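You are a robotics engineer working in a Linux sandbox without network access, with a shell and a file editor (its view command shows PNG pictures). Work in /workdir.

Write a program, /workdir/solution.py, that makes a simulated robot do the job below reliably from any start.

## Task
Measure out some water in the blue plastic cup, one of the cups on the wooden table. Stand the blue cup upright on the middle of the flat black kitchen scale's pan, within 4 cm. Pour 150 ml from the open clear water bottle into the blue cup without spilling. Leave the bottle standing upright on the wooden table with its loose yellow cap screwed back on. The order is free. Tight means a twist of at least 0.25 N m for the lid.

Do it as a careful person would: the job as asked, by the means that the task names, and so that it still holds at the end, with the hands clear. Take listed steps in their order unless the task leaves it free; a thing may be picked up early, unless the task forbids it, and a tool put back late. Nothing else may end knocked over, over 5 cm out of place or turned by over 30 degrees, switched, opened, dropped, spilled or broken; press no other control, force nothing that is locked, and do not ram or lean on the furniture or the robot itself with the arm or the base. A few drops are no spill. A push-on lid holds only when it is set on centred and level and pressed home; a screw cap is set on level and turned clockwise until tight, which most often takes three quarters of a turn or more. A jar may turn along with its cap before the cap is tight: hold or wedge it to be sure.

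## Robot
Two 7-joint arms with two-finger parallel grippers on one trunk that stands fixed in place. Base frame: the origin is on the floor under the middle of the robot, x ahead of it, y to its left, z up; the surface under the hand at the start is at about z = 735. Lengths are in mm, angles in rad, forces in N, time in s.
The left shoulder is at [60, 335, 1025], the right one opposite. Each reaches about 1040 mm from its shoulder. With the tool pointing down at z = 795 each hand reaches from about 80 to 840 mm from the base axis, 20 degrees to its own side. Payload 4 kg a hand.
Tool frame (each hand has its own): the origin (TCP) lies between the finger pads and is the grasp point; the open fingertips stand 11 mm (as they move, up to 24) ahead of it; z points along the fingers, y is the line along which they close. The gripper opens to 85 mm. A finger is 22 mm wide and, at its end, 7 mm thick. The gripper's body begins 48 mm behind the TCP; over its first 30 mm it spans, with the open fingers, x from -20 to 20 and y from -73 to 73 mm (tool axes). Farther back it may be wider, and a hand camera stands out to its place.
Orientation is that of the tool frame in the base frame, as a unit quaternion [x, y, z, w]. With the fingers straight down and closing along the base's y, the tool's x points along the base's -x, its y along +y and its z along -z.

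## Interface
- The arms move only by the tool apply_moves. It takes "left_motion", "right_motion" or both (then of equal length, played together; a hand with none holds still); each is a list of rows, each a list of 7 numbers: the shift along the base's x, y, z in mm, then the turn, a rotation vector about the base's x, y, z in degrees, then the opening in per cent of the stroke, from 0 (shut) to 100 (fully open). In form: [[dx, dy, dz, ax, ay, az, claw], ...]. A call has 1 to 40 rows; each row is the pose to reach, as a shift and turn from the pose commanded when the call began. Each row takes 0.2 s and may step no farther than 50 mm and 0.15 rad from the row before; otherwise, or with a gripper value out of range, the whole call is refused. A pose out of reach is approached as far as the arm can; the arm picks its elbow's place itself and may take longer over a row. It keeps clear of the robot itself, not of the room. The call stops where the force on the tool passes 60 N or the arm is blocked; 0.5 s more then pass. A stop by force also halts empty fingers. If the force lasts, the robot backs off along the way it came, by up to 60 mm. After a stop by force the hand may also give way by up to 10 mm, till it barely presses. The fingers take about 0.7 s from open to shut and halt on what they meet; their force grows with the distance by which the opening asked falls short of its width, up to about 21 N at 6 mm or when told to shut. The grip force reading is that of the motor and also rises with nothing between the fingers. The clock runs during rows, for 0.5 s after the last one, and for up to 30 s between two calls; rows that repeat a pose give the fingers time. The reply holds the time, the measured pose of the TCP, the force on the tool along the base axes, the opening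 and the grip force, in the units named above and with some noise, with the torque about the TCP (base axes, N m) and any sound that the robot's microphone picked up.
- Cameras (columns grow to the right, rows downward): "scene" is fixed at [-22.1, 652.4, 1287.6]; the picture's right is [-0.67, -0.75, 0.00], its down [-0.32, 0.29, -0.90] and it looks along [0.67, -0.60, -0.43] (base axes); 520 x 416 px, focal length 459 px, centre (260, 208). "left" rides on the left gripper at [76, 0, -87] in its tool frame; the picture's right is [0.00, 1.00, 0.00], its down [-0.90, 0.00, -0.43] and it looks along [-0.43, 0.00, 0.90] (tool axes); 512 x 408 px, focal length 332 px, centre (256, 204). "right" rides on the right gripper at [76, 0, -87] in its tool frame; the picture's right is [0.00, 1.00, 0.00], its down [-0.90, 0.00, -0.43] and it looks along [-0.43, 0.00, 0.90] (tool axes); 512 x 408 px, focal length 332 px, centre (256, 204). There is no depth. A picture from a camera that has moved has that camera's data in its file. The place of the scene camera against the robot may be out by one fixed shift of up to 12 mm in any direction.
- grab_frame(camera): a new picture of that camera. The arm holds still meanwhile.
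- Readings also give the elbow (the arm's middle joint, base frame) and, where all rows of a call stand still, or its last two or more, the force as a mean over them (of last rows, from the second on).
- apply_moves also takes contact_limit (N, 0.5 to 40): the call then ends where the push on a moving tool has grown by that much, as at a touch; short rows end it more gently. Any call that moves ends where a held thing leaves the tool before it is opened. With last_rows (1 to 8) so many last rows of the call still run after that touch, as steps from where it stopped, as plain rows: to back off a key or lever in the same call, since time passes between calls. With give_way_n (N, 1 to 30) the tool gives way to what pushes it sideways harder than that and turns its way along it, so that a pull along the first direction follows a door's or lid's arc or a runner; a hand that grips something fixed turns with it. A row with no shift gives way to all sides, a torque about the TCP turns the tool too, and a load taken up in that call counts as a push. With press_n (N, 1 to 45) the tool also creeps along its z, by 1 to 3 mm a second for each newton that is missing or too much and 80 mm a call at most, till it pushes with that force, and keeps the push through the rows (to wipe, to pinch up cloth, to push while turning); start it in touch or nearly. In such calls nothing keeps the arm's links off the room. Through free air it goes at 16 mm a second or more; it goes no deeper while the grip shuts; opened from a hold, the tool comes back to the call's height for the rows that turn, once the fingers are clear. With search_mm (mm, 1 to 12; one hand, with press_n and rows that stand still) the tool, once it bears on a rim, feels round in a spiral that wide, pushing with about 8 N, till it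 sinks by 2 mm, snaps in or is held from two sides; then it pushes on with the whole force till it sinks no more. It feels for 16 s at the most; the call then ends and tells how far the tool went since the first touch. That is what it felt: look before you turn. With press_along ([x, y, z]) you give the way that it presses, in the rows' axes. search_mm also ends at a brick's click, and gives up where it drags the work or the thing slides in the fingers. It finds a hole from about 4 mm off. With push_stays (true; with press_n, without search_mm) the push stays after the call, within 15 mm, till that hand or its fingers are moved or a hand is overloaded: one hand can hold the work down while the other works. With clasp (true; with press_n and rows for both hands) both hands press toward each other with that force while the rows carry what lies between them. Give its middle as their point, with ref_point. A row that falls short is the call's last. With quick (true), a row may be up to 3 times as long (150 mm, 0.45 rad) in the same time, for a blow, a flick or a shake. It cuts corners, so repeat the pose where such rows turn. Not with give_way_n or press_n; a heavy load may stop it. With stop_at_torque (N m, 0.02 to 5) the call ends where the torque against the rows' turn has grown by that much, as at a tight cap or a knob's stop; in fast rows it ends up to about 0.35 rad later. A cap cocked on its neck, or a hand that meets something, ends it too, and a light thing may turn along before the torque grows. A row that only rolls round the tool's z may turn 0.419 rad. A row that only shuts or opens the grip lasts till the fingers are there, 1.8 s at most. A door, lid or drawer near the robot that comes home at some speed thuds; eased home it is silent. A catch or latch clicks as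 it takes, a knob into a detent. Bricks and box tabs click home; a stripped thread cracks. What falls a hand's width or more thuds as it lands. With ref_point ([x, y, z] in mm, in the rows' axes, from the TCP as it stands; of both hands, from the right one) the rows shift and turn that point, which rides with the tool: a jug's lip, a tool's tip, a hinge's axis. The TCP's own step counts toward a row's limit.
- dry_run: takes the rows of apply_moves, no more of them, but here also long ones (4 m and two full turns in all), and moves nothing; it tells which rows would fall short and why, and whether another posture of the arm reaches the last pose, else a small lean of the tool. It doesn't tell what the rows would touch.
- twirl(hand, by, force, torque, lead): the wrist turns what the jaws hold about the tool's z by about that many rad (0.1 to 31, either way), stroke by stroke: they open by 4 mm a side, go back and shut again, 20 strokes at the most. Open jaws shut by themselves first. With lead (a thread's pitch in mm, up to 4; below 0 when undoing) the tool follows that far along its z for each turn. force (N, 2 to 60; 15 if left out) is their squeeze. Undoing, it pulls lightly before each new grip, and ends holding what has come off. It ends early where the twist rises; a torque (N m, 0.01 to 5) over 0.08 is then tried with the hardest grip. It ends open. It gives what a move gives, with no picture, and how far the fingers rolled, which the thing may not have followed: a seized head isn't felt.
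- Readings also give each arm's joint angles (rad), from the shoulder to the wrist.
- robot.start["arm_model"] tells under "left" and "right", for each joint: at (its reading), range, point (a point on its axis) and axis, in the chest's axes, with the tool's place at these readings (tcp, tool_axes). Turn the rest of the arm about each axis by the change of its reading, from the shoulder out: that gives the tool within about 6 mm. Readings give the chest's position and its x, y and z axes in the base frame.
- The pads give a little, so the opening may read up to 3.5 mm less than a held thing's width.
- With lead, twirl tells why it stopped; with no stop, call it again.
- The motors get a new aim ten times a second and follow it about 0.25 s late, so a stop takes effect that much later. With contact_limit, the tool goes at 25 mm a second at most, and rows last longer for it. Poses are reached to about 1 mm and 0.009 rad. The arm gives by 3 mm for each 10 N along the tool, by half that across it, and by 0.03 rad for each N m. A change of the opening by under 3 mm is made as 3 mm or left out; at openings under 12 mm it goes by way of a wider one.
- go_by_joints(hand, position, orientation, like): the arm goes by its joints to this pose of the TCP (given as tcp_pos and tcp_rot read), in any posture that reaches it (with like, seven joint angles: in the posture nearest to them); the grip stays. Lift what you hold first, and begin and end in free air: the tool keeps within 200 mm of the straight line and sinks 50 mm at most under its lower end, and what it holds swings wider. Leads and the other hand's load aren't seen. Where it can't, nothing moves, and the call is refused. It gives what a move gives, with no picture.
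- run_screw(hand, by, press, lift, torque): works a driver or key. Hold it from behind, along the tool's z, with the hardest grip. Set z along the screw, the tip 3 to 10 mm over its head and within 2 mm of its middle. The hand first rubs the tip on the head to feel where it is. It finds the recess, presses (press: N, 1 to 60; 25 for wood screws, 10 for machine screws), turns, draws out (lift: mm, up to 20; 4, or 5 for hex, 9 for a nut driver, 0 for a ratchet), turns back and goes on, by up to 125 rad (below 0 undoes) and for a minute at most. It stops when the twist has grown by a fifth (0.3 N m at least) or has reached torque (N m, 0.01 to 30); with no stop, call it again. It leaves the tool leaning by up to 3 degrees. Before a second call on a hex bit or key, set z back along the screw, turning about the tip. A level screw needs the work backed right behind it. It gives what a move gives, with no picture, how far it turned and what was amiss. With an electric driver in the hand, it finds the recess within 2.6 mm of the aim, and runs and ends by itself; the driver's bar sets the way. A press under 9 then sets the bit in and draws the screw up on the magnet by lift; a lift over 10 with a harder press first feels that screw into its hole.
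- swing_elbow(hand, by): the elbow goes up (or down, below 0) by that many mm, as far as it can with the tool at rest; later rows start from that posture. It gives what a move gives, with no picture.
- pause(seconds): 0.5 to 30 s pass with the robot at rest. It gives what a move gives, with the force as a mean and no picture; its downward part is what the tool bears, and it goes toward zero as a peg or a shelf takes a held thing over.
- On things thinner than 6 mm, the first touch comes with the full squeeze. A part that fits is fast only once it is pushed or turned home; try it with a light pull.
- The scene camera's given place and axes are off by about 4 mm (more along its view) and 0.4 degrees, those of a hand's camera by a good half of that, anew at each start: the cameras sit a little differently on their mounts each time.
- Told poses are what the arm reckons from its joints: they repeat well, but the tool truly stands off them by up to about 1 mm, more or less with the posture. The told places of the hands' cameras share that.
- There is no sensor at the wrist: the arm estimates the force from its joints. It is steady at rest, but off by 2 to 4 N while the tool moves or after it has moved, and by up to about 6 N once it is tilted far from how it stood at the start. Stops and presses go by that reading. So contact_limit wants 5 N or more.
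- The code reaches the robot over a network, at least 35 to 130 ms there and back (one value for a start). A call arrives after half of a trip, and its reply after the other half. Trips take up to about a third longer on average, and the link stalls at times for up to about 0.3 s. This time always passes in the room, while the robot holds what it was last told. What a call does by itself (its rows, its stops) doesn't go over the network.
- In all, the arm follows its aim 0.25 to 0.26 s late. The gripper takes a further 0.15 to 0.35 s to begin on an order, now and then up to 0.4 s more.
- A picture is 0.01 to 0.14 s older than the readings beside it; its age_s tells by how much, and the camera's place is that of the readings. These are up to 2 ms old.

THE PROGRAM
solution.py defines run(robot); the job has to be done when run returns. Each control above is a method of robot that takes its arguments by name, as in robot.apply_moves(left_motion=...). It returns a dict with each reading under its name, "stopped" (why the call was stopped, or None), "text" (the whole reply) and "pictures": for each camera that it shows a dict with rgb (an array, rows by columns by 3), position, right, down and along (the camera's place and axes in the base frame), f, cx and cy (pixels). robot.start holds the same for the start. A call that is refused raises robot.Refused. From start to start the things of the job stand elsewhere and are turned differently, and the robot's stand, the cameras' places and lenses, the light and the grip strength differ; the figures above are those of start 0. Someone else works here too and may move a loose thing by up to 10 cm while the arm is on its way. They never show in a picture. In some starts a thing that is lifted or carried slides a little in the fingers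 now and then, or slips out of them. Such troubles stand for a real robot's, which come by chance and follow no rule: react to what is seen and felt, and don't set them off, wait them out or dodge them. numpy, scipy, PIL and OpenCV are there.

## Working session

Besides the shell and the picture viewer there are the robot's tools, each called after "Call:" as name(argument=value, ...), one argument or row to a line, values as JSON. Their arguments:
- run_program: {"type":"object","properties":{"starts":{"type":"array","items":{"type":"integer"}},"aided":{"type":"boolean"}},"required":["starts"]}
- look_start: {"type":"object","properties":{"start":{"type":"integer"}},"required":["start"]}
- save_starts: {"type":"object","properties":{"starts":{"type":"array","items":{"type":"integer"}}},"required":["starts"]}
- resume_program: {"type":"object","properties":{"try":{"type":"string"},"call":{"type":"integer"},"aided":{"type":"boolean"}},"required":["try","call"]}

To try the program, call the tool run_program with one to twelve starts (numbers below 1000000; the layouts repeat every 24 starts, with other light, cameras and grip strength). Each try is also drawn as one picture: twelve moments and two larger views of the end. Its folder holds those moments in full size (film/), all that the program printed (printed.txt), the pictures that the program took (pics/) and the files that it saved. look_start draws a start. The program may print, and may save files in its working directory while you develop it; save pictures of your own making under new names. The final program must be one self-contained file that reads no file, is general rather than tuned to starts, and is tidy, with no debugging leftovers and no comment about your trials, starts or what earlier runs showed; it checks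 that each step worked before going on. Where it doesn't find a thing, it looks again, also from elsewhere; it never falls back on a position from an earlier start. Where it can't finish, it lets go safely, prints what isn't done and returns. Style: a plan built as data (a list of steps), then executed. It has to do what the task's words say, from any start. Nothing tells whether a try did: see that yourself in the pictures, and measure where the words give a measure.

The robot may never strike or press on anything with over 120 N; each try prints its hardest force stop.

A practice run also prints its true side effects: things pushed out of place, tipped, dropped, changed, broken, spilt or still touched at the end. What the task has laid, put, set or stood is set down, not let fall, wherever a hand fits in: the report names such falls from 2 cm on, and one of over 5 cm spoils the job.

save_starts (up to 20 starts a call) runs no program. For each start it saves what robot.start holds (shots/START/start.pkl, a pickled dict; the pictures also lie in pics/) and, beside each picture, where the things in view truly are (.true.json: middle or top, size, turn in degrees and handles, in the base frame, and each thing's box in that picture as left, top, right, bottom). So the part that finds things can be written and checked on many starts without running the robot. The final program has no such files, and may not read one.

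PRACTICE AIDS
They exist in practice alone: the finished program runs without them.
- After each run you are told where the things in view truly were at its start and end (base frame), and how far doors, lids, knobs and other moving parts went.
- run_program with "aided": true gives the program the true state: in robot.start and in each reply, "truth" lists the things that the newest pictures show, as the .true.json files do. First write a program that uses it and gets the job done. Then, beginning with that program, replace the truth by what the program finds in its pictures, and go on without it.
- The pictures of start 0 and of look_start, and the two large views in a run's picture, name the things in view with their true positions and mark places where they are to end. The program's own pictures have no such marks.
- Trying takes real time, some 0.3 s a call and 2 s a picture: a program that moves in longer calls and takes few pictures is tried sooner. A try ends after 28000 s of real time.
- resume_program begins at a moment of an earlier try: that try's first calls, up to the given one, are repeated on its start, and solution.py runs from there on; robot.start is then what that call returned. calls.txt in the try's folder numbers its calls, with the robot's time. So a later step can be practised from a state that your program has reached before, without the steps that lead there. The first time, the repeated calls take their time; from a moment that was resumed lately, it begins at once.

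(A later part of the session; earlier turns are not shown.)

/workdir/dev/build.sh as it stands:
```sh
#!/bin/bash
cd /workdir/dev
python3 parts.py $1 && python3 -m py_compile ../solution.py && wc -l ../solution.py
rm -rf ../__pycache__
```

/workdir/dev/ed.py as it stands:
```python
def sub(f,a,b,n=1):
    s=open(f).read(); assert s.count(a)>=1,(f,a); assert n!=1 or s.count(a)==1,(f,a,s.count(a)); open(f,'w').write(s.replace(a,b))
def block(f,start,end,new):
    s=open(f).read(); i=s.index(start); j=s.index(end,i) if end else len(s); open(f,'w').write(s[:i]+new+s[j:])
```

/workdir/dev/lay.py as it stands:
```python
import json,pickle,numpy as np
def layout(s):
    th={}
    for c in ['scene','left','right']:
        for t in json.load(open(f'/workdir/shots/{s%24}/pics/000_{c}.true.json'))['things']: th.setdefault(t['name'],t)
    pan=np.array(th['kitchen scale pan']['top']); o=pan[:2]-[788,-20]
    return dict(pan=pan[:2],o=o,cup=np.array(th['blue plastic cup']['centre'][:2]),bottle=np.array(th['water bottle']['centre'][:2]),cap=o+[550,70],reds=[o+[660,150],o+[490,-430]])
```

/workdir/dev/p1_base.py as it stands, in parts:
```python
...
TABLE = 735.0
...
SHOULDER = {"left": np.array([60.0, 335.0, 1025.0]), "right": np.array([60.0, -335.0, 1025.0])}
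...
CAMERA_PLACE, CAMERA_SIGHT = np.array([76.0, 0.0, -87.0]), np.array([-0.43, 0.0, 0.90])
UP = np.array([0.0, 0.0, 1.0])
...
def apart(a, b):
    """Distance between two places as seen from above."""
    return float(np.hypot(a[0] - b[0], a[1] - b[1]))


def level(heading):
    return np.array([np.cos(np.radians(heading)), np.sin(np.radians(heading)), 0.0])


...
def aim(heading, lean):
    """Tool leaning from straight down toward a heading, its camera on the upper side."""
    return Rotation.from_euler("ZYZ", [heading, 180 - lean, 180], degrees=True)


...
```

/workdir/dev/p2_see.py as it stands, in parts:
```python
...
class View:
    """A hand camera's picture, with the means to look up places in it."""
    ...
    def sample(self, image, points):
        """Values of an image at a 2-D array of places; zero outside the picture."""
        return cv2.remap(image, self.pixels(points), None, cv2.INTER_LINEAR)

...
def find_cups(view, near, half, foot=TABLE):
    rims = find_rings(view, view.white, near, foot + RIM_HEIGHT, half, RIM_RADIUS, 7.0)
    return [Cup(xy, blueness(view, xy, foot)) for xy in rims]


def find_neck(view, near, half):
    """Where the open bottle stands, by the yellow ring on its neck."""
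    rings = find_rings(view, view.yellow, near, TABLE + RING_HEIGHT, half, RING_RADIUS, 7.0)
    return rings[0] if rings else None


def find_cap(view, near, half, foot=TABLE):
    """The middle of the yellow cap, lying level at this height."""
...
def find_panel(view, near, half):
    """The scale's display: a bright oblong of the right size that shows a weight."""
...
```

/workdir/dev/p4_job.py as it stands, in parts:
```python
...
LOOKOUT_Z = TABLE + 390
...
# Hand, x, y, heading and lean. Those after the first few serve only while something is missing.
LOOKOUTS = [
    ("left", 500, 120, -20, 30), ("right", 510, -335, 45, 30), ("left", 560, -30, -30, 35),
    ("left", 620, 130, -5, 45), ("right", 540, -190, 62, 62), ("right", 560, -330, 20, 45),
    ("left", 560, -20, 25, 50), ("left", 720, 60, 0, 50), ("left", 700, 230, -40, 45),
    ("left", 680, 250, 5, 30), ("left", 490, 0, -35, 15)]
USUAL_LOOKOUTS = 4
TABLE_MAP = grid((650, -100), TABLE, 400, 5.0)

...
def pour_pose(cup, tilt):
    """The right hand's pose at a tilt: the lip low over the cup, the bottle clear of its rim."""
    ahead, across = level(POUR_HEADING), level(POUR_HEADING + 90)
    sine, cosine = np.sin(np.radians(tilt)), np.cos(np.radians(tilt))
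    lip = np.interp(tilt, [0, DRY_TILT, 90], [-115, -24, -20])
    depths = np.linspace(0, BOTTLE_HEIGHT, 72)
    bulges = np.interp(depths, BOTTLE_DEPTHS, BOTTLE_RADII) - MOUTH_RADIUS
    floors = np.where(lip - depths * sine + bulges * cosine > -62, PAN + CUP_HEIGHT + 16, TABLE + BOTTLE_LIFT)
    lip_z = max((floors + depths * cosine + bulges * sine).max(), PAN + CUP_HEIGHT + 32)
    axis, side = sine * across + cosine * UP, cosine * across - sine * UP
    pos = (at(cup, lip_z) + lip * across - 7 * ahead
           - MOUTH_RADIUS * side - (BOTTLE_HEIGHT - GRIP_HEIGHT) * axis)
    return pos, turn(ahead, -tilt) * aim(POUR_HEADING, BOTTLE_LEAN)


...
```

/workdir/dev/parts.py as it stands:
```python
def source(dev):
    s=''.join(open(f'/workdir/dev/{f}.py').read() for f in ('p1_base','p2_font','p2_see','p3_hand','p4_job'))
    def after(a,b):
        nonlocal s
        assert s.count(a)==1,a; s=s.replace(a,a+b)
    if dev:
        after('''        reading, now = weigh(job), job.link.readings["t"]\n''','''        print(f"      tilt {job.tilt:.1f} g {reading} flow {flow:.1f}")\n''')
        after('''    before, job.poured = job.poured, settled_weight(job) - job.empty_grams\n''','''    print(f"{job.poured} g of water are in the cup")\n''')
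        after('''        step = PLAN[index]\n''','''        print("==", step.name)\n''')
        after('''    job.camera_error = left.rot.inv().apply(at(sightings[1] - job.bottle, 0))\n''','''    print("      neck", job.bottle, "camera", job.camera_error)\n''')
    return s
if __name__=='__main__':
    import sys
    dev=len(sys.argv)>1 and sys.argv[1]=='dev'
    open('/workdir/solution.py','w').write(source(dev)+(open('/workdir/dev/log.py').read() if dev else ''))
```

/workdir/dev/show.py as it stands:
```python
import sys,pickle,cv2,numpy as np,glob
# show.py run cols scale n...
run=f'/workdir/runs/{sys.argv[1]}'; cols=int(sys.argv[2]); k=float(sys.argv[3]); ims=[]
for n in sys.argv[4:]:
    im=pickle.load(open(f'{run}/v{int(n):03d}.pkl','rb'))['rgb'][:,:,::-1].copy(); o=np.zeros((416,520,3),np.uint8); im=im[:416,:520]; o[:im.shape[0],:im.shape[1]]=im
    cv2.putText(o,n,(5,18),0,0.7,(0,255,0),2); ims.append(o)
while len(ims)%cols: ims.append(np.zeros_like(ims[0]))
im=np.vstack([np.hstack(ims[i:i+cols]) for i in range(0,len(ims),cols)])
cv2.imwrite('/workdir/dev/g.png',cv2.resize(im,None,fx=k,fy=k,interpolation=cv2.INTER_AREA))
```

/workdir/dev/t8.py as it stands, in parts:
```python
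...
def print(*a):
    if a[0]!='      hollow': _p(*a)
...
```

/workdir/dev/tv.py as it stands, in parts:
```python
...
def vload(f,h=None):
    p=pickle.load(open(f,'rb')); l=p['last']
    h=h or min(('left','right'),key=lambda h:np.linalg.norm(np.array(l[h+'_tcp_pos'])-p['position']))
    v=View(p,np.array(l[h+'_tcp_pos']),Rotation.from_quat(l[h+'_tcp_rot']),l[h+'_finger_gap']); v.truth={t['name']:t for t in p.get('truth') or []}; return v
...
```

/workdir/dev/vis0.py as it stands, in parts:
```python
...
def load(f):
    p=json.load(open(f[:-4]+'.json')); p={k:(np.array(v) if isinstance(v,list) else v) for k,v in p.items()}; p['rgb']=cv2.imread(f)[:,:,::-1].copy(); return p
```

```bash
cd /workdir/dev; cat > s3.sh <<'EOF'
python3 summ2.py "$@" | sed 's/STOP [0-9]* apply L stopped in row 3 (left hand): it sank and bears again, or is held from two sides; the comm//; s/the left tool went since the first touch//; s/; the commanded pose is now the[a-z ]*//g; s/STOP [0-9]* apply L stopped in row [0-9]* (left hand): the held thing left the tool//' | cut -c1-330
EOF
bash s3.sh 024; sed -n '/== stand the cup/,/== weigh/p' ../runs/024_start79/log.txt | sed 's/ q \[.*\] e \[[^]]*\]//' | cut -c1-150 | head -24; grep -l "leant" ../runs/0[12]*/log.txt
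```

```text
024_start64 pour ['151'] roll 4.52 z 963.6
024_start65 pour ['152'] Could not find the things: not all the things of the job are to be seen; Could not find the things: not all the things of the job are to be seen; roll 4.52 z 964.3
024_start66 pour ['147'] roll 4.503 z 963.8; SLIDE w [14.  2. 13.]
024_start67 pour ['147'] ; Could not pick up the cap: stopped in row 6 (left hand): the held thing left the tool; MOVED lid [500.  20. 741.]->[484.   8. 741.] @172; roll 4.52 z 960.7; SLIDE w [5. 3. 5.]
024_start68 pour ['150'] roll 4.52 z 964.7
024_start69 pour ['150'] roll 4.503 z 964.1
024_start70 pour ['150'] roll 4.52 z 964.4
024_start71 pour ['153'] MOVED blue  [849. 274. 795.]->[842. 216. 795.] @20; roll 4.52 z 965.3
024_start79 pour ['148'] STOP 25 apply L 1stopped in row 8 (left hand): the held thing left the tool; Could not stand the cup on the scale: stopped in row 8 (left hand): the held thing left the tool; MOVED blue  [1007.   53.  795.]->[914. -25. 795.] @31; roll 4.52 z 963.8
== stand the cup on the scale
25 apply L 16  t 47.7 [882.6, -50.5, 893.9] gap 0.0 F [-0.2, 2.7, -3.4] stopped in row 8 (left hand): the held thing left the tool; the commanded pose
Could not stand the cup on the scale: stopped in row 8 (left hand): the held thing left the tool; the commanded pose is now the measured one
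== pick up the blue cup
26 apply L 2  t 49.1 [882.6, -50.6, 894.2] gap 30.0 F [-0.2, 2.9, -3.3]  
27 apply L 9  t 51.5 [845.7, -39.1, 1027.1] gap 30.0 F [-1.0, 1.2, -2.2]  
28 apply L 8  t 53.9 [846.1, -38.9, 1115.4] gap 85.2 F [-0.7, 1.5, -1.7]  
29 go_by L 0  t 56.6 [857.3, 97.8, 1125.5] gap 85.2 F [-0.5, 1.5, -1.5]  
30 apply L 1  t 57.4 [858.2, 98.0, 1124.7] gap 85.2 F [-0.8, 2.4, -1.1]  
31 look left  [blue  [914.0, -25.0, 795.0] 0]
32 apply L 10  t 60.5 [863.3, -69.4, 947.4] gap 37.6 F [0.4, 1.6, -2.8]  
33 apply L 1  t 61.3 [864.3, -68.1, 949.4] gap 37.6 F [0.3, 1.7, -4.3]  
34 look left 
35 apply L 4  t 63.0 [892.6, -69.0, 891.5] gap 37.6 F [-2.1, 1.0, -2.9]  
36 look left 
37 apply L 3  t 64.4 [904.8, -70.6, 849.2] gap 37.6 F [-0.5, 1.6, -2.5]  
38 look left 
39 apply L 2  t 66.4 [904.4, -71.3, 851.4] gap 10.8 F [-0.6, 1.4, -0.2]  
40 apply L 5  t 68.0 [904.0, -70.5, 890.7] gap 10.8 F [-1.9, 1.7, -4.1]  
== stand the cup on the scale
41 apply L 9  t 70.6 [771.5, -106.1, 890.5] gap 10.4 F [-1.0, 0.9, -1.3]  
42 apply L 6 {'contact_limit': 6} t 72.4 [772.6, -106.0, 870.2] gap 10.4 F [-2.2, 1.7, 2.1]  
43 apply L 2  t 73.8 [772.0, -105.8, 868.3] gap 38.4 F [-1.7, 2.3, -1.6]  
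44 apply L 7  t 75.9 [733.1, -91.1, 966.5] gap 38.4 F [-0.5, 1.5, -3.8]  
../runs/023_start59/log.txt
```

```bash
cd /workdir/dev; cat > t11.py <<'EOF'
from tv import *
run=sys.argv[1]; L=layout(int(run.split('start')[1]))
for f in sorted(glob.glob(f'/workdir/runs/{run}/v*.pkl'))[:int(sys.argv[2])]:
    v=vload(f); m = v.eye[:2] + 0.5 * v.axes[2, :2] * (v.eye[2] - TABLE) / -v.axes[2, 2]
    e=lambda a,b: '-' if a is None else str((a-b).round())
    p=find_panel(v,m,400)
    print(f[-7:-4],'cups',[(round(x.blueness,2),'B' if apart(x.xy,L['cup'])<20 else '') for x in find_cups(v,m,480)],'neck',e(find_neck(v,m,400),L['bottle']),'cap',e(find_cap(v,m,400),L['cap']),'pan',p and round(p.match,2))
EOF
python3 t11.py 024_start65 12; python3 show.py 024_start65 3 0.8 $(ls ../runs/024_start65/v*.pkl | head -6 | sed 's/.*v0*//; s/.pkl//')
```

```text
005 cups [(0.0, '')] neck - cap [-0. -1.] pan 0.96
007 cups [(-0.47, '')] neck - cap [-5. -1.] pan 0.98
009 cups [(0.0, ''), (0.45, 'B')] neck - cap [-1.  0.] pan None
011 cups [(0.0, ''), (0.31, 'B')] neck - cap - pan None
013 cups [(-0.4, ''), (0.49, 'B')] neck - cap [-2. -3.] pan None
015 cups [] neck - cap [-7. -2.] pan 0.98
017 cups [(0.44, 'B'), (0.0, '')] neck - cap [0. 0.] pan None
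019 cups [(0.08, 'B')] neck - cap - pan None
021 cups [(0.14, 'B')] neck - cap - pan 0.97
023 cups [(0.12, 'B'), (-0.42, '')] neck - cap - pan 0.97
025 cups [(-0.34, '')] neck - cap [-1. -1.] pan None
027 cups [(0.0, '')] neck - cap [-0. -1.] pan 0.95
```

View /workdir/dev/g.png

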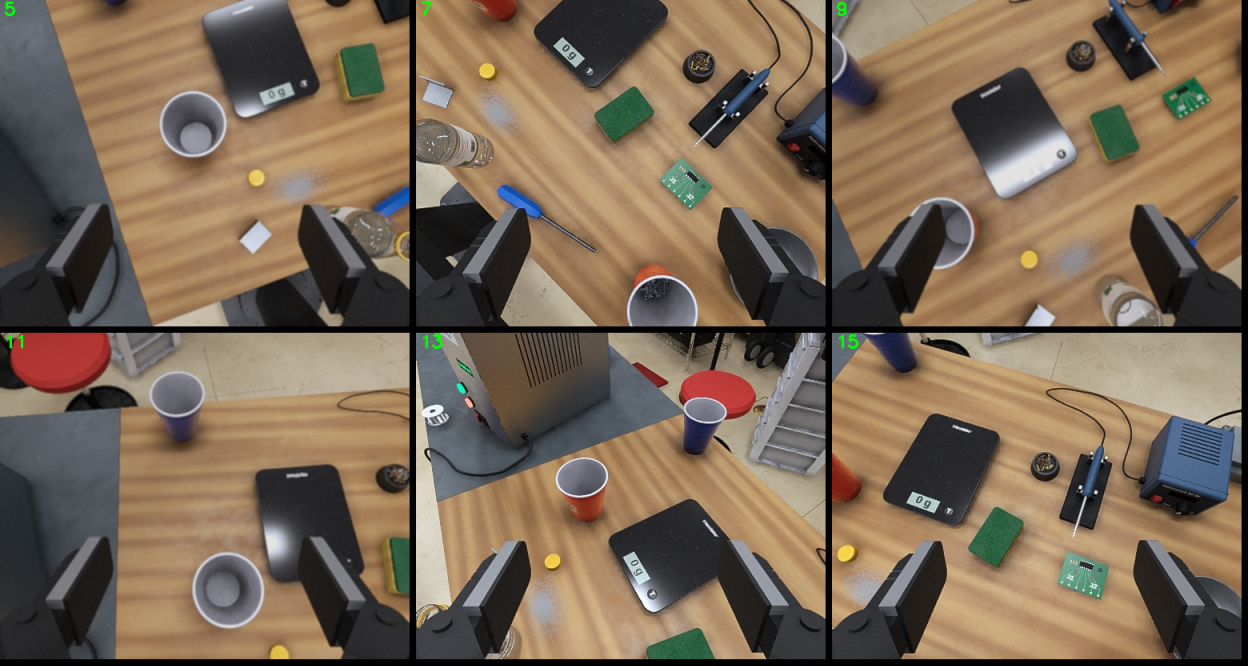

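```bash
cd /workdir/dev; grep -B4 "== stand the cup" ../runs/024_start79/log.txt | head -4 | cut -c1-120; cat > t12.py <<'EOF'
from tv import *
for run in sys.argv[1:]:
    prev=None; out=[]
    for f in sorted(glob.glob(f'/workdir/runs/{run}/v*.pkl')):
        p=pickle.load(open(f,'rb')); l=p['last']
        for t in p.get('truth') or []:
            if t['name']=='water bottle' and 50<l['right_finger_gap']<70:
                r=Rotation.from_quat(l['right_tcp_rot']); o=r.inv().apply(np.array(t['centre'])-l['right_tcp_pos'])
                o=np.array([o@[0.94,0,-0.342],o[1],o@[0.342,0,0.94]])
                tilt=np.degrees(np.arccos(np.clip(r.apply([0.94,0,-0.342])[2],-1,1)))
                if prev is None or np.abs(o-prev).max()>2: out.append(f"{f[-7:-4]} t{l['t']:.0f} axis/y/ahead {o.round()} hand tilt {tilt:.0f} true {t.get('tilt')} gap {l['right_finger_gap']}"); prev=o
    print(run); print('   '+'\n   '.join(out))
EOF
python3 t12.py 024_start66 024_start67 012_start29 011_start4; grep "== \|contact" ../runs/024_start66/log.txt | grep -A1 "stand the bottle" | cut -c1-140
```

```text
21 apply L 3  t 42.4 [995.9, 8.9, 855.4] gap 38.4 F [-1.2, 3.0, -2.9] q [ 0.5  1.4  0.6  0.6 -0.5 -0.   0.2] e [ 425  12
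22 look left 
23 apply L 2  t 44.3 [995.6, 8.7, 857.9] gap 10.4 F [-1.0, 3.1, -0.1] q [ 0.5  1.4  0.6  0.6 -0.6 -0.   0.2] e [ 424  12
24 apply L 4  t 45.7 [995.1, 9.6, 894.4] gap 9.6 F [-1.6, 0.6, -1.3] q [ 0.5  1.4  0.5  0.6 -0.5 -0.   0.2] e [ 421  129
024_start66
   060 t94 axis/y/ahead [22.  0.  2.] hand tilt 0 true 2 gap 58.0
   094 t114 axis/y/ahead [18. -1. -0.] hand tilt 73 true 73 gap 58.4
   144 t156 axis/y/ahead [7. 0. 8.] hand tilt 0 true 0 gap 58.4
024_start67
   062 t104 axis/y/ahead [27. -2.  6.] hand tilt 0 true 0 gap 58.8
   068 t111 axis/y/ahead [29. -1.  6.] hand tilt 45 true 45 gap 58.8
   143 t171 axis/y/ahead [24. -0.  9.] hand tilt 0 true 0 gap 58.1
012_start29
   060 t88 axis/y/ahead [27.  1.  3.] hand tilt 0 true 0 gap 59.9
   147 t148 axis/y/ahead [20. -0.  5.] hand tilt 0 true 0 gap 58.5
011_start4
   054 t88 axis/y/ahead [27. -2.  2.] hand tilt 0 true 0 gap 59.6
   064 t95 axis/y/ahead [27.  0.  1.] hand tilt 53 true 53 gap 59.6
   145 t151 axis/y/ahead [26. -1.  4.] hand tilt 0 true 0 gap 58.8
== stand the bottle on the table
140 apply R 18 {'contact_limit': 6} t 152.0 [478.7, -121.8, 834.9] gap 58.0 F [1.1, 1.0, 3.0] q [-1.   1.6 -1.2  2.1  0.5  0.1  1.3] e [ 291
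```

```bash
cd /workdir/dev; cat > cov.py <<'EOF'
import parts
exec(parts.source(False))
def view(x,y,h,l):
    rot=aim(h,l); pos=np.array([x,y,LOOKOUT_Z])
    p=dict(rgb=np.zeros((408,512,3)),position=pos+rot.apply(CAMERA_PLACE),right=rot.apply([0,1,0]),down=rot.apply([-.9,0,-.43]),along=rot.apply([-.43,0,.9]),f=345,cx=256,cy=204)
    return View(p,pos,rot,85)
def cover(looks,z,r,xs,ys):
    G=np.zeros((len(xs),len(ys)),int)-1
    sp=np.array([level(a) for a in range(0,360,30)])[None]
    for k,(n,x,y,h,l) in reversed(list(enumerate(looks))):
        v=view(x,y,h,l)
        for i,X in enumerate(xs):
            for j,Y in enumerate(ys):
                if v.sample(v.clear,np.array([X,Y,z])+sp*r).min()>0.5: G[i,j]=k
    for i in range(len(xs))[::-1]: print(xs[i],''.join('.' if g<0 else '0123456789abcdefg'[g] for g in G[i,::-1]))
if __name__=='__main__':
    new=[("left", 500, 120, -20, 30), ("right", 510, -335, 45, 30), ("left", 560, -30, -30, 35),("left", 620, 130, -5, 45),
     ("left", 400, -70, -45, 15), ("right", 540, -190, 62, 62), ("left", 500, 130, -25, 5),("right", 420, -250, 15, 10), ("right", 560, -330, 20, 45),
     ("left", 560, -20, 25, 50), ("left", 720, 60, 0, 50), ("left", 700, 230, -40, 45), ("left", 680, 250, 5, 30)]
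    print('neck (y 300..-420)'); cover(new,933,24,range(280,800,40),range(-420,301,20))
    for n,x,y,h,l in new:
        w=np.array([x,y,LOOKOUT_Z])-310*aim(h,l).apply(UP)-SHOULDER[n]; r=np.hypot(*w[:2]); d=np.linalg.norm(w)
        print(n[0],x,y,round(d),round(np.arctan2(r,w[2])-np.arccos((420**2+d*d-314**2)/(840*d)),2),end=' | ')
EOF
python3 cov.py
```

```text
neck (y 300..-420)
760 3330033333322222222222228888881111188
720 3300000000222222222222222222111111118
680 5500000000000000222222222211111111111
640 500000000000000000000222111111111111.
600 50000000000000000000000111111111111..
560 555555000000000000000011111111111118.
520 5555550000000000000001111111111111111
480 5555500000000544200011111111111111111
440 5555000000005564440441111147777111117
400 ..6666660000..44444444411144477711...
360 666666666644444444444444444444777....
320 666666666644444444444444444477777....
280 ..66666666..444444......44477777777..
l 500 120 499 0.06 | r 510 -335 513 0.11 | l 560 -30 567 0.32 | l 620 130 503 0.21 | l 400 -70 601 0.33 | r 540 -190 440 0.23 | l 500 130 614 0.35 | r 420 -250 514 0.01 | r 560 -330 440 0.01 | l 560 -20 615 0.57 | l 720 60 586 0.49 | l 700 230 571 0.41 | l 680 250 602 0.4 | 
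```

```bash
cd /workdir/dev; python3 - <<'EOF'
import sys; sys.path.insert(0,'/workdir/dev')
from ed import *
f='p4_job.py'
block(f,'LOOKOUTS = [','USUAL_LOOKOUTS','''LOOKOUTS = [
    ("left", 500, 120, -20, 30), ("right", 510, -335, 45, 30), ("left", 560, -30, -30, 35),
    ("left", 620, 130, -5, 45), ("left", 400, -70, -45, 15), ("left", 500, 130, -25, 5),
    ("right", 540, -190, 62, 62), ("right", 440, -250, 20, 15), ("right", 560, -330, 20, 45),
    ("left", 560, -20, 25, 50), ("left", 720, 60, 0, 50), ("left", 700, 230, -40, 45),
    ("left", 680, 250, 5, 30)]
''')
sub(f,'[-115, -24, -20]','[-115, -20, -13]')
EOF
./build.sh dev; python3 - <<'EOF'
import parts
exec(parts.source(False))
for t in (0,20,45,60,75,85,95,105): 
    p,r=pour_pose(np.array([788,-20.]),t); print(t,p.round(), (p+r.apply([0.94,0,-0.342])*133).round())
EOF
```

```text
1434 ../solution.py
0 [ 792. -148.  875.] [ 792. -148. 1008.]
20 [ 792. -151.  881.] [ 788. -105. 1006.]
45 [ 792. -143.  874.] [784. -50. 968.]
60 [ 793. -159.  874.] [783. -45. 940.]
75 [ 794. -167.  892.] [783. -39. 926.]
85 [ 794. -167.  906.] [782. -35. 918.]
95 [ 794. -164.  930.] [782. -32. 918.]
105 [ 793. -158.  952.] [782. -30. 918.]
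```

Call:
run_program(
  starts=[65,81,72,73,74,75,76,77],
  aided=true,
)

```text
start 65: the program ran to its end; ended at 248 s after 184 calls; force stops 0; side effects: none; picture: runs/025_start65/film.png
truly, at the start (base frame, mm): blue plastic cup middle [944.0, 153.0, 795.0], turned -89.0 degrees; kitchen scale pan top [738.0, -70.0, 753.0], turned -90.0 degrees; water bottle middle [378.0, -78.0, 841.0], turned -73.0 degrees; wooden table extension top [664.0, -210.0, 735.0], turned -90.0 degrees; cup marked SPARE middle [610.0, 100.0, 795.0], turned -90.0 degrees; angle bracket middle [400.0, 60.0, 750.0], turned -65.0 degrees; round file middle [384.0, -264.0, 747.0], turned -78.0 degrees; lid middle [500.0, 20.0, 741.0], turned -90.0 degrees
truly, at the end (base frame, mm): blue plastic cup middle [737.0, -73.0, 813.0], turned -124.0 degrees; kitchen scale pan top [738.0, -70.0, 753.0], turned -90.0 degrees; water bottle middle [475.0, -129.0, 841.0], turned -94.0 degrees; wooden table extension top [664.0, -210.0, 735.0], turned -90.0 degrees; lid middle [475.0, -129.0, 945.0], turned 17.0 degrees; cup marked SPARE middle [610.0, 100.0, 795.0], turned -90.0 degrees; cup marked SCREWS middle [440.0, -480.0, 795.0], turned -90.0 degrees; kitchen scale tare button middle [634.0, -125.0, 754.0], slid to -0.0 (shut 0.0, open 2.0); kitchen scale middle [720.0, -70.0, 744.0], turned -90.0 degrees; circuit board middle [610.0, -400.0, 741.0], turned -90.0 degrees; sponge middle [620.0, -230.0, 751.0]; round file middle [384.0, -264.0, 747.0], turned -78.0 degrees; soldering iron middle [753.0, -360.0, 784.0], turned -90.0 degrees; angle bracket middle [400.0, 60.0, 750.0], turned -65.0 degrees
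truly, parts that move: kitchen scale tare button slides from 0 (shut) to 2 (open) mm: -0 at the start, -0 to -0 on the way, -0 at the end; station power switch turns from -10 (shut) to 10 (open) degrees: -10 at the start, -10 to -10 on the way, -10 at the end; temperature dial turns from 0 (shut) to 270 (open) degrees: 0 at the start, 0 to 0 on the way, 0 at the end
The cap is on the bottle and the cup holds 146 g of water.

start 81: the program ran to its end; ended at 262 s after 203 calls; force stops 0; side effects: none; picture: runs/025_start81/film.png
truly, at the start (base frame, mm): blue plastic cup middle [809.0, 119.0, 795.0], turned -94.0 degrees; kitchen scale pan top [738.0, -70.0, 753.0], turned -90.0 degrees; water bottle middle [361.0, -69.0, 841.0], turned -115.0 degrees; wooden table extension top [664.0, -210.0, 735.0], turned -90.0 degrees; cup marked SPARE middle [610.0, 100.0, 795.0], turned -90.0 degrees; round file middle [384.0, -264.0, 747.0], turned -78.0 degrees; angle bracket middle [400.0, 60.0, 750.0], turned -65.0 degrees; lid middle [500.0, 20.0, 741.0], turned -90.0 degrees; cup marked SCREWS middle [440.0, -480.0, 795.0], turned -90.0 degrees; sponge middle [620.0, -230.0, 751.0]; kitchen scale tare button middle [634.0, -125.0, 754.0], slid to -0.0 (shut 0.0, open 2.0)
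truly, at the end (base frame, mm): blue plastic cup middle [736.0, -71.0, 813.0], turned -121.0 degrees; water bottle middle [475.0, -129.0, 841.0], turned -126.0 degrees; wooden table extension top [664.0, -210.0, 735.0], turned -90.0 degrees; lid middle [475.0, -129.0, 945.0], turned 18.0 degrees; cup marked SPARE middle [610.0, 100.0, 795.0], turned -90.0 degrees; cup marked SCREWS middle [440.0, -480.0, 795.0], turned -90.0 degrees; kitchen scale tare button middle [634.0, -125.0, 754.0], slid to -0.0 (shut 0.0, open 2.0); kitchen scale middle [720.0, -70.0, 744.0], turned -90.0 degrees; circuit board middle [610.0, -400.0, 741.0], turned -90.0 degrees; sponge middle [620.0, -230.0, 751.0]; round file middle [384.0, -264.0, 747.0], turned -78.0 degrees; soldering iron middle [753.0, -360.0, 784.0], turned -90.0 degrees
truly, parts that move: kitchen scale tare button slides from 0 (shut) to 2 (open) mm: -0 at the start, -0 to -0 on the way, -0 at the end; station power switch turns from -10 (shut) to 10 (open) degrees: -10 at the start, -10 to -10 on the way, -10 at the end
Could not pick up the blue cup: it was lost from sight on the way in
The cap is on the bottle and the cup holds 151 g of water.

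start 72: the program ran to its end; ended at 126 s after 92 calls; force stops 0; side effects: water tipped; spilled 191 ml or g; something was spilt; picture: runs/025_start72/film.png
truly, at the start (base frame, mm): blue plastic cup middle [861.0, 275.0, 795.0], turned 162.0 degrees; kitchen scale pan top [838.0, -20.0, 753.0], turned -90.0 degrees; water bottle middle [523.0, 6.0, 841.0], turned -110.0 degrees; wooden table extension top [764.0, -160.0, 735.0], turned -90.0 degrees; emergency stop button middle [625.0, 588.0, 1090.0], slid to 0.0 (shut 0.0, open 8.0); enable button middle [555.0, 574.0, 853.0], slid to -0.0 (shut 0.0, open 4.0); round file middle [484.0, -214.0, 747.0], turned -78.0 degrees; solder spool middle [448.0, 663.0, 750.0], turned -90.0 degrees
truly, at the end (base frame, mm): blue plastic cup middle [842.0, -16.0, 813.0], turned 135.0 degrees; water bottle middle [851.0, -137.0, 766.0], turned -89.0 degrees; kitchen scale tare button middle [736.0, -76.0, 754.0], slid to -0.0 (shut 0.0, open 2.0); sponge middle [734.0, -202.0, 751.0]; soldering iron middle [853.0, -310.0, 784.0], turned -90.0 degrees; brass wool tip cleaner middle [890.0, -215.0, 750.0], turned -90.0 degrees; kitchen scale middle [821.0, -20.0, 744.0], turned -89.0 degrees; cup marked SPARE middle [710.0, 150.0, 795.0], turned -90.0 degrees; iron rest middle [870.0, -310.0, 763.0], turned -90.0 degrees; lid middle [600.0, 70.0, 741.0], turned -90.0 degrees; circuit board middle [710.0, -350.0, 741.0], turned -90.0 degrees; angle bracket middle [500.0, 110.0, 750.0], turned -65.0 degrees; round file middle [484.0, -214.0, 747.0], turned -78.0 degrees; iron cord middle [1040.0, -287.0, 742.0]
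truly, parts that move: emergency stop button slides from 0 (shut) to 8 (open) mm: 0 at the start, 0 to 0 on the way, 0 at the end; enable button slides from 0 (shut) to 4 (open) mm: -0 at the start, -0 to -0 on the way, -0 at the end; kitchen scale tare button slides from 0 (shut) to 2 (open) mm: -0 at the start, -0 to -0 on the way, -0 at the end; station power switch turns from -10 (shut) to 10 (open) degrees: -10 at the start, -10 to -10 on the way, -10 at the end
Could not stand the cup on the scale: stopped in row 10 (left hand): the held thing left the tool; the commanded pose is now the measured one
Could not pour the water: the bottle has left the fingers
Could not pick up the bottle: go_by_joints was refused: it found no way there; nothing moved
Could not pick up the bottle: go_by_joints was refused: it found no way there; nothing moved
Could not pick up the bottle: go_by_joints was refused: it found no way there; nothing moved
Could not pick up the bottle: go_by_joints was refused: it found no way there; nothing moved
Could not pick up the bottle: go_by_joints was refused: it found no way there; nothing moved
Could not pick up the bottle: go_by_joints was refused: it found no way there; nothing moved
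Could not pick up the bottle: go_by_joints was refused: it found no way there; nothing moved
Could not pick up the bottle: go_by_joints was refused: it found no way there; nothing moved
Not done: pick up the bottle; pour the water; stand the bottle on the table; sight the bottle's neck; pick up the cap; set the cap on the bottle; screw the cap

start 73: the program ran to its end; ended at 252 s after 193 calls; force stops 0; side effects: none; picture: runs/025_start73/film.png
truly, at the start (base frame, mm): blue plastic cup middle [957.0, 177.0, 795.0], turned 139.0 degrees; kitchen scale pan top [788.0, -70.0, 753.0], turned -90.0 degrees; water bottle middle [542.0, 108.0, 841.0], turned 132.0 degrees; wooden table extension top [714.0, -210.0, 735.0], turned -90.0 degrees; round file middle [434.0, -264.0, 747.0], turned -78.0 degrees; angle bracket middle [450.0, 60.0, 750.0], turned -65.0 degrees; lid middle [550.0, 20.0, 741.0], turned -90.0 degrees; cup marked SPARE middle [660.0, 100.0, 795.0], turned -90.0 degrees; kitchen scale tare button middle [684.0, -125.0, 754.0], slid to -0.0 (shut 0.0, open 2.0); sponge middle [670.0, -230.0, 751.0]
truly, at the end (base frame, mm): blue plastic cup middle [792.0, -72.0, 813.0], turned 107.0 degrees; kitchen scale pan top [788.0, -70.0, 753.0], turned -90.0 degrees; water bottle middle [486.0, -119.0, 841.0], turned 179.0 degrees; wooden table extension top [714.0, -210.0, 735.0], turned -90.0 degrees; lid middle [486.0, -119.0, 945.0], turned 16.0 degrees; cup marked SPARE middle [660.0, 100.0, 795.0], turned -90.0 degrees; cup marked SCREWS middle [490.0, -480.0, 795.0], turned -90.0 degrees; kitchen scale tare button middle [684.0, -125.0, 754.0], slid to -0.0 (shut 0.0, open 2.0); kitchen scale middle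 [770.0, -70.0, 744.0], turned -90.0 degrees; round file middle [434.0, -264.0, 747.0], turned -78.0 degrees; circuit board middle [660.0, -400.0, 741.0], turned -90.0 degrees; sponge middle [670.0, -230.0, 751.0]; angle bracket middle [450.0, 60.0, 750.0], turned -65.0 degrees
truly, parts that move: kitchen scale tare button slides from 0 (shut) to 2 (open) mm: -0 at the start, -0 to -0 on the way, -0 at the end; cabinet mains switch turns from -10 (shut) to 10 (open) degrees: 10 at the start, 10 to 10 on the way, 10 at the end; station power switch turns from -10 (shut) to 10 (open) degrees: -10 at the start, -10 to -10 on the way, -10 at the end
The cap is on the bottle and the cup holds 149 g of water.

start 74: the program ran to its end; ended at 378 s after 281 calls; force stops 0; side effects: none; picture: runs/025_start74/film.png
truly, at the start (base frame, mm): blue plastic cup middle [765.0, 285.0, 795.0], turned -127.0 degrees; kitchen scale pan top [788.0, -20.0, 753.0], turned -90.0 degrees; water bottle middle [550.0, 154.0, 841.0], turned 29.0 degrees; wooden table extension top [714.0, -160.0, 735.0], turned -90.0 degrees; round file middle [434.0, -214.0, 747.0], turned -78.0 degrees; emergency stop button middle [575.0, 588.0, 1090.0], slid to 0.0 (shut 0.0, open 8.0); lid middle [550.0, 70.0, 741.0], turned -90.0 degrees; sponge middle [670.0, -180.0, 751.0]; kitchen scale tare button middle [684.0, -75.0, 754.0], slid to -0.0 (shut 0.0, open 2.0); angle bracket middle [450.0, 110.0, 750.0], turned -65.0 degrees; cup marked SCREWS middle [490.0, -430.0, 795.0], turned -90.0 degrees
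truly, at the end (base frame, mm): blue plastic cup middle [790.0, -29.0, 813.0], turned -161.0 degrees; kitchen scale pan top [788.0, -20.0, 753.0], turned -90.0 degrees; water bottle middle [520.0, -82.0, 841.0], turned 56.0 degrees; wooden table extension top [714.0, -160.0, 735.0], turned -90.0 degrees; drive cabinet middle [706.0, 564.0, 905.0], turned -74.0 degrees; round file middle [434.0, -214.0, 747.0], turned -78.0 degrees; lid middle [620.0, 370.0, 751.0], turned -175.0 degrees; enable button middle [504.0, 577.0, 853.0], slid to -0.0 (shut 0.0, open 4.0); sponge middle [670.0, -180.0, 751.0]; cup marked SPARE middle [669.0, 153.0, 795.0], turned -93.0 degrees; cup marked SCREWS middle [490.0, -430.0, 795.0], turned -90.0 degrees; cabinet mains switch middle [509.0, 576.0, 762.0], turned to 10.0 degrees (shut -10.0, open 10.0); circuit board middle [660.0, -350.0, 741.0], turned -90.0 degrees; angle bracket middle [450.0, 110.0, 750.0], turned -65.0 degrees; kitchen scale middle [770.0, -20.0, 744.0], turned -90.0 degrees; soldering iron middle [803.0, -310.0, 784.0], turned -90.0 degrees
truly, parts that move: emergency stop button slides from 0 (shut) to 8 (open) mm: 0 at the start, 0 to 0 on the way, 0 at the end; kitchen scale tare button slides from 0 (shut) to 2 (open) mm: -0 at the start, -0 to -0 on the way, -0 at the end; enable button slides from 0 (shut) to 4 (open) mm: -0 at the start, -0 to -0 on the way, -0 at the end; cabinet mains switch turns from -10 (shut) to 10 (open) degrees: 10 at the start, 10 to 10 on the way, 10 at the end; temperature dial turns from 0 (shut) to 270 (open) degrees: 0 at the start, 0 to 0 on the way, 0 at the end
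Could not pick up the cap: stopped in row 14 (left hand): the held thing left the tool; the commanded pose is now the measured one
Could not pick up the cap: it was lost from sight on the way in
Could not pick up the cap: it was lost from sight on the way in
Could not pick up the cap: it was lost from sight on the way in
Could not pick up the cap: it was lost from sight on the way in
Could not pick up the cap: it was lost from sight on the way in
Could not pick up the cap: it was lost from sight on the way in
Could not pick up the cap: it was lost from sight on the way in
Not done: pick up the cap; set the cap on the bottle; screw the cap tight; take the hands away; check the result

start 75: the program ran to its end; ended at 261 s after 199 calls; force stops 0; side effects: none; picture: runs/025_start75/film.png
truly, at the start (base frame, mm): blue plastic cup middle [920.0, 172.0, 795.0], turned -37.0 degrees; kitchen scale pan top [788.0, -20.0, 753.0], turned -90.0 degrees; water bottle middle [480.0, 12.0, 841.0], turned 110.0 degrees; wooden table extension top [714.0, -160.0, 735.0], turned -90.0 degrees; round file middle [434.0, -214.0, 747.0], turned -78.0 degrees; angle bracket middle [450.0, 110.0, 750.0], turned -65.0 degrees; cup marked SPARE middle [660.0, 150.0, 795.0], turned -90.0 degrees; lid middle [550.0, 70.0, 741.0], turned -90.0 degrees; cup marked SCREWS middle [490.0, -430.0, 795.0], turned -90.0 degrees
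truly, at the end (base frame, mm): blue plastic cup middle [795.0, -23.0, 813.0], turned -65.0 degrees; kitchen scale pan top [788.0, -20.0, 753.0], turned -90.0 degrees; water bottle middle [520.0, -77.0, 841.0], turned 106.0 degrees; wooden table extension top [714.0, -160.0, 735.0], turned -90.0 degrees; lid middle [520.0, -77.0, 945.0], turned 16.0 degrees; cup marked SCREWS middle [490.0, -430.0, 795.0], turned -90.0 degrees; cup marked SPARE middle [660.0, 150.0, 795.0], turned -90.0 degrees; kitchen scale tare button middle [684.0, -75.0, 754.0], slid to -0.0 (shut 0.0, open 2.0); kitchen scale middle [770.0, -20.0, 744.0], turned -90.0 degrees; circuit board middle [660.0, -350.0, 741.0], turned -90.0 degrees; round file middle [434.0, -214.0, 747.0], turned -78.0 degrees; sponge middle [670.0, -180.0, 751.0]; angle bracket middle [450.0, 110.0, 750.0], turned -65.0 degrees
truly, parts that move: kitchen scale tare button slides from 0 (shut) to 2 (open) mm: -0 at the start, -0 to -0 on the way, -0 at the end; station power switch turns from -10 (shut) to 10 (open) degrees: -10 at the start, -10 to -10 on the way, -10 at the end; temperature dial turns from 0 (shut) to 270 (open) degrees: 0 at the start, 0 to 0 on the way, 0 at the end
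Could not pick up the blue cup: it was lost from sight on the way in
The cap is on the bottle and the cup holds 147 g of water.

start 76: the program ran to its end; ended at 258 s after 198 calls; force stops 0; side effects: none; picture: runs/025_start76/film.png
truly, at the start (base frame, mm): blue plastic cup middle [772.0, 240.0, 795.0], turned -99.0 degrees; kitchen scale pan top [738.0, -20.0, 753.0], turned -90.0 degrees; water bottle middle [475.0, -64.0, 841.0], turned 153.0 degrees; wooden table extension top [664.0, -160.0, 735.0], turned -90.0 degrees; round file middle [384.0, -214.0, 747.0], turned -78.0 degrees; emergency stop button middle [525.0, 588.0, 1090.0], slid to 0.0 (shut 0.0, open 8.0); cup marked SPARE middle [610.0, 150.0, 795.0], turned -90.0 degrees; sponge middle [620.0, -180.0, 751.0]; cup marked SCREWS middle [440.0, -430.0, 795.0], turned -90.0 degrees; angle bracket middle [400.0, 110.0, 750.0], turned -65.0 degrees; kitchen scale tare button middle [634.0, -75.0, 754.0], slid to -0.0 (shut 0.0, open 2.0)
truly, at the end (base frame, mm): blue plastic cup middle [737.0, -19.0, 813.0], turned -129.0 degrees; water bottle middle [530.0, -74.0, 841.0], turned 140.0 degrees; wooden table extension top [664.0, -160.0, 735.0], turned -90.0 degrees; lid middle [530.0, -74.0, 945.0], turned 20.0 degrees; cup marked SCREWS middle [440.0, -430.0, 795.0], turned -90.0 degrees; cup marked SPARE middle [610.0, 150.0, 795.0], turned -90.0 degrees; kitchen scale tare button middle [634.0, -75.0, 754.0], slid to -0.0 (shut 0.0, open 2.0); kitchen scale middle [720.0, -20.0, 744.0], turned -90.0 degrees; circuit board middle [610.0, -350.0, 741.0], turned -90.0 degrees; sponge middle [620.0, -180.0, 751.0]; round file middle [384.0, -214.0,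 747.0], turned -78.0 degrees; soldering iron middle [753.0, -310.0, 784.0], turned -90.0 degrees; steel parts dish middle [600.0, -550.0, 757.0], turned -90.0 degrees
truly, parts that move: emergency stop button slides from 0 (shut) to 8 (open) mm: 0 at the start, 0 to 0 on the way, 0 at the end; kitchen scale tare button slides from 0 (shut) to 2 (open) mm: -0 at the start, -0 to -0 on the way, -0 at the end; temperature dial turns from 0 (shut) to 270 (open) degrees: 0 at the start, 0 to 0 on the way, 0 at the end; station power switch turns from -10 (shut) to 10 (open) degrees: -10 at the start, -10 to -10 on the way, -10 at the end
The cap is on the bottle and the cup holds 151 g of water.

start 77: the program ran to its end; ended at 255 s after 184 calls; force stops 0; side effects: none; picture: runs/025_start77/film.png
truly, at the start (base frame, mm): blue plastic cup middle [817.0, 175.0, 795.0], turned 81.0 degrees; kitchen scale pan top [738.0, -70.0, 753.0], turned -90.0 degrees; water bottle middle [454.0, -65.0, 841.0], turned 23.0 degrees; wooden table extension top [664.0, -210.0, 735.0], turned -90.0 degrees; emergency stop button middle [525.0, 538.0, 1090.0], slid to 0.0 (shut 0.0, open 8.0); enable button middle [455.0, 524.0, 853.0], slid to -0.0 (shut 0.0, open 4.0); round file middle [384.0, -264.0, 747.0], turned -78.0 degrees; cup marked SCREWS middle [440.0, -480.0, 795.0], turned -90.0 degrees; solder spool middle [348.0, 613.0, 750.0], turned -90.0 degrees; sponge middle [620.0, -230.0, 751.0]; drive cabinet middle [657.0, 513.0, 905.0], turned -73.0 degrees; cabinet mains switch middle [460.0, 523.0, 762.0], turned to 10.0 degrees (shut -10.0, open 10.0)
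truly, at the end (base frame, mm): blue plastic cup middle [741.0, -72.0, 813.0], turned 48.0 degrees; water bottle middle [477.0, -127.0, 841.0], turned 12.0 degrees; wooden table extension top [664.0, -210.0, 735.0], turned -90.0 degrees; lid middle [477.0, -127.0, 945.0], turned 17.0 degrees; cup marked SPARE middle [610.0, 100.0, 795.0], turned -90.0 degrees; cup marked SCREWS middle [440.0, -480.0, 795.0], turned -90.0 degrees; kitchen scale tare button middle [634.0, -125.0, 754.0], slid to -0.0 (shut 0.0, open 2.0); kitchen scale middle [720.0, -70.0, 744.0], turned -90.0 degrees; circuit board middle [610.0, -400.0, 741.0], turned -90.0 degrees; sponge middle [620.0, -230.0, 751.0]; round file middle [384.0, -264.0, 747.0], turned -78.0 degrees; soldering iron middle [753.0, -360.0, 784.0], turned -90.0 degrees; angle bracket middle [400.0, 60.0, 750.0], turned -65.0 degrees
truly, parts that move: emergency stop button slides from 0 (shut) to 8 (open) mm: 0 at the start, 0 to 0 on the way, 0 at the end; enable button slides from 0 (shut) to 4 (open) mm: -0 at the start, -0 to -0 on the way, -0 at the end; cabinet mains switch turns from -10 (shut) to 10 (open) degrees: 10 at the start, 10 to 10 on the way, 10 at the end; kitchen scale tare button slides from 0 (shut) to 2 (open) mm: -0 at the start, -0 to -0 on the way, -0 at the end; station power switch turns from -10 (shut) to 10 (open) degrees: -10 at the start, -10 to -10 on the way, -10 at the end; temperature dial turns from 0 (shut) to 270 (open) degrees: 0 at the start, 0 to 0 on the way, 0 at the end
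The cap is on the bottle and the cup holds 148 g of water.
```

```bash
cd /workdir; ls; ls dev; ls runs | tail -30; wc -l dev/p*.py solution.py
```

```text
dev
pics
runs
shots
solution.py
start0
base.py
build.sh
core.py
cov.py
e1.py
e2.py
e3.py
e4.py
e5.py
ed.py
font.txt
g.png
g1.png
glyph.py
glyph2.py
glyph3.py
grid.py
half.py
ink.pkl
kin.py
lay.py
lib3.py
log.py
m0.png
m1.png
m2.png
m3.png
m4.png
m5.png
m6.png
m7.png
mkres.py
mont.py
p1_base.py
p2_font.py
p2_see.py
p3_hand.py
p4_job.py
p4_old.txt
p4_v2.txt
parts.py
s3.sh
show.py
sim1.py
sim2.py
sim3.py
summ.py
summ2.py
t10.py
t11.py
t12.py
t2.py
t3.py
t4.py
t5.py
t6.py
t7.py
t8.py
t9.py
tv.py
vis0.py
vol.py
x1.py
x2.py
x3.py
x4.py
z.py
019_start55
019_start56
019_start57
019_start58
019_start59
019_start60
019_start61
019_start62
019_start63
020_start55
021_start55
022_start55
023_start59
024_start64
024_start65
024_start66
024_start67
024_start68
024_start69
024_start70
024_start71
024_start79
025_start65
025_start72
025_start73
025_start74
025_start75
025_start76
025_start77
025_start81
   127 dev/p1_base.py
    29 dev/p2_font.py
   268 dev/p2_see.py
   133 dev/p3_hand.py
   828 dev/p4_job.py
    15 dev/parts.py
  1434 solution.py
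  2834 total
```

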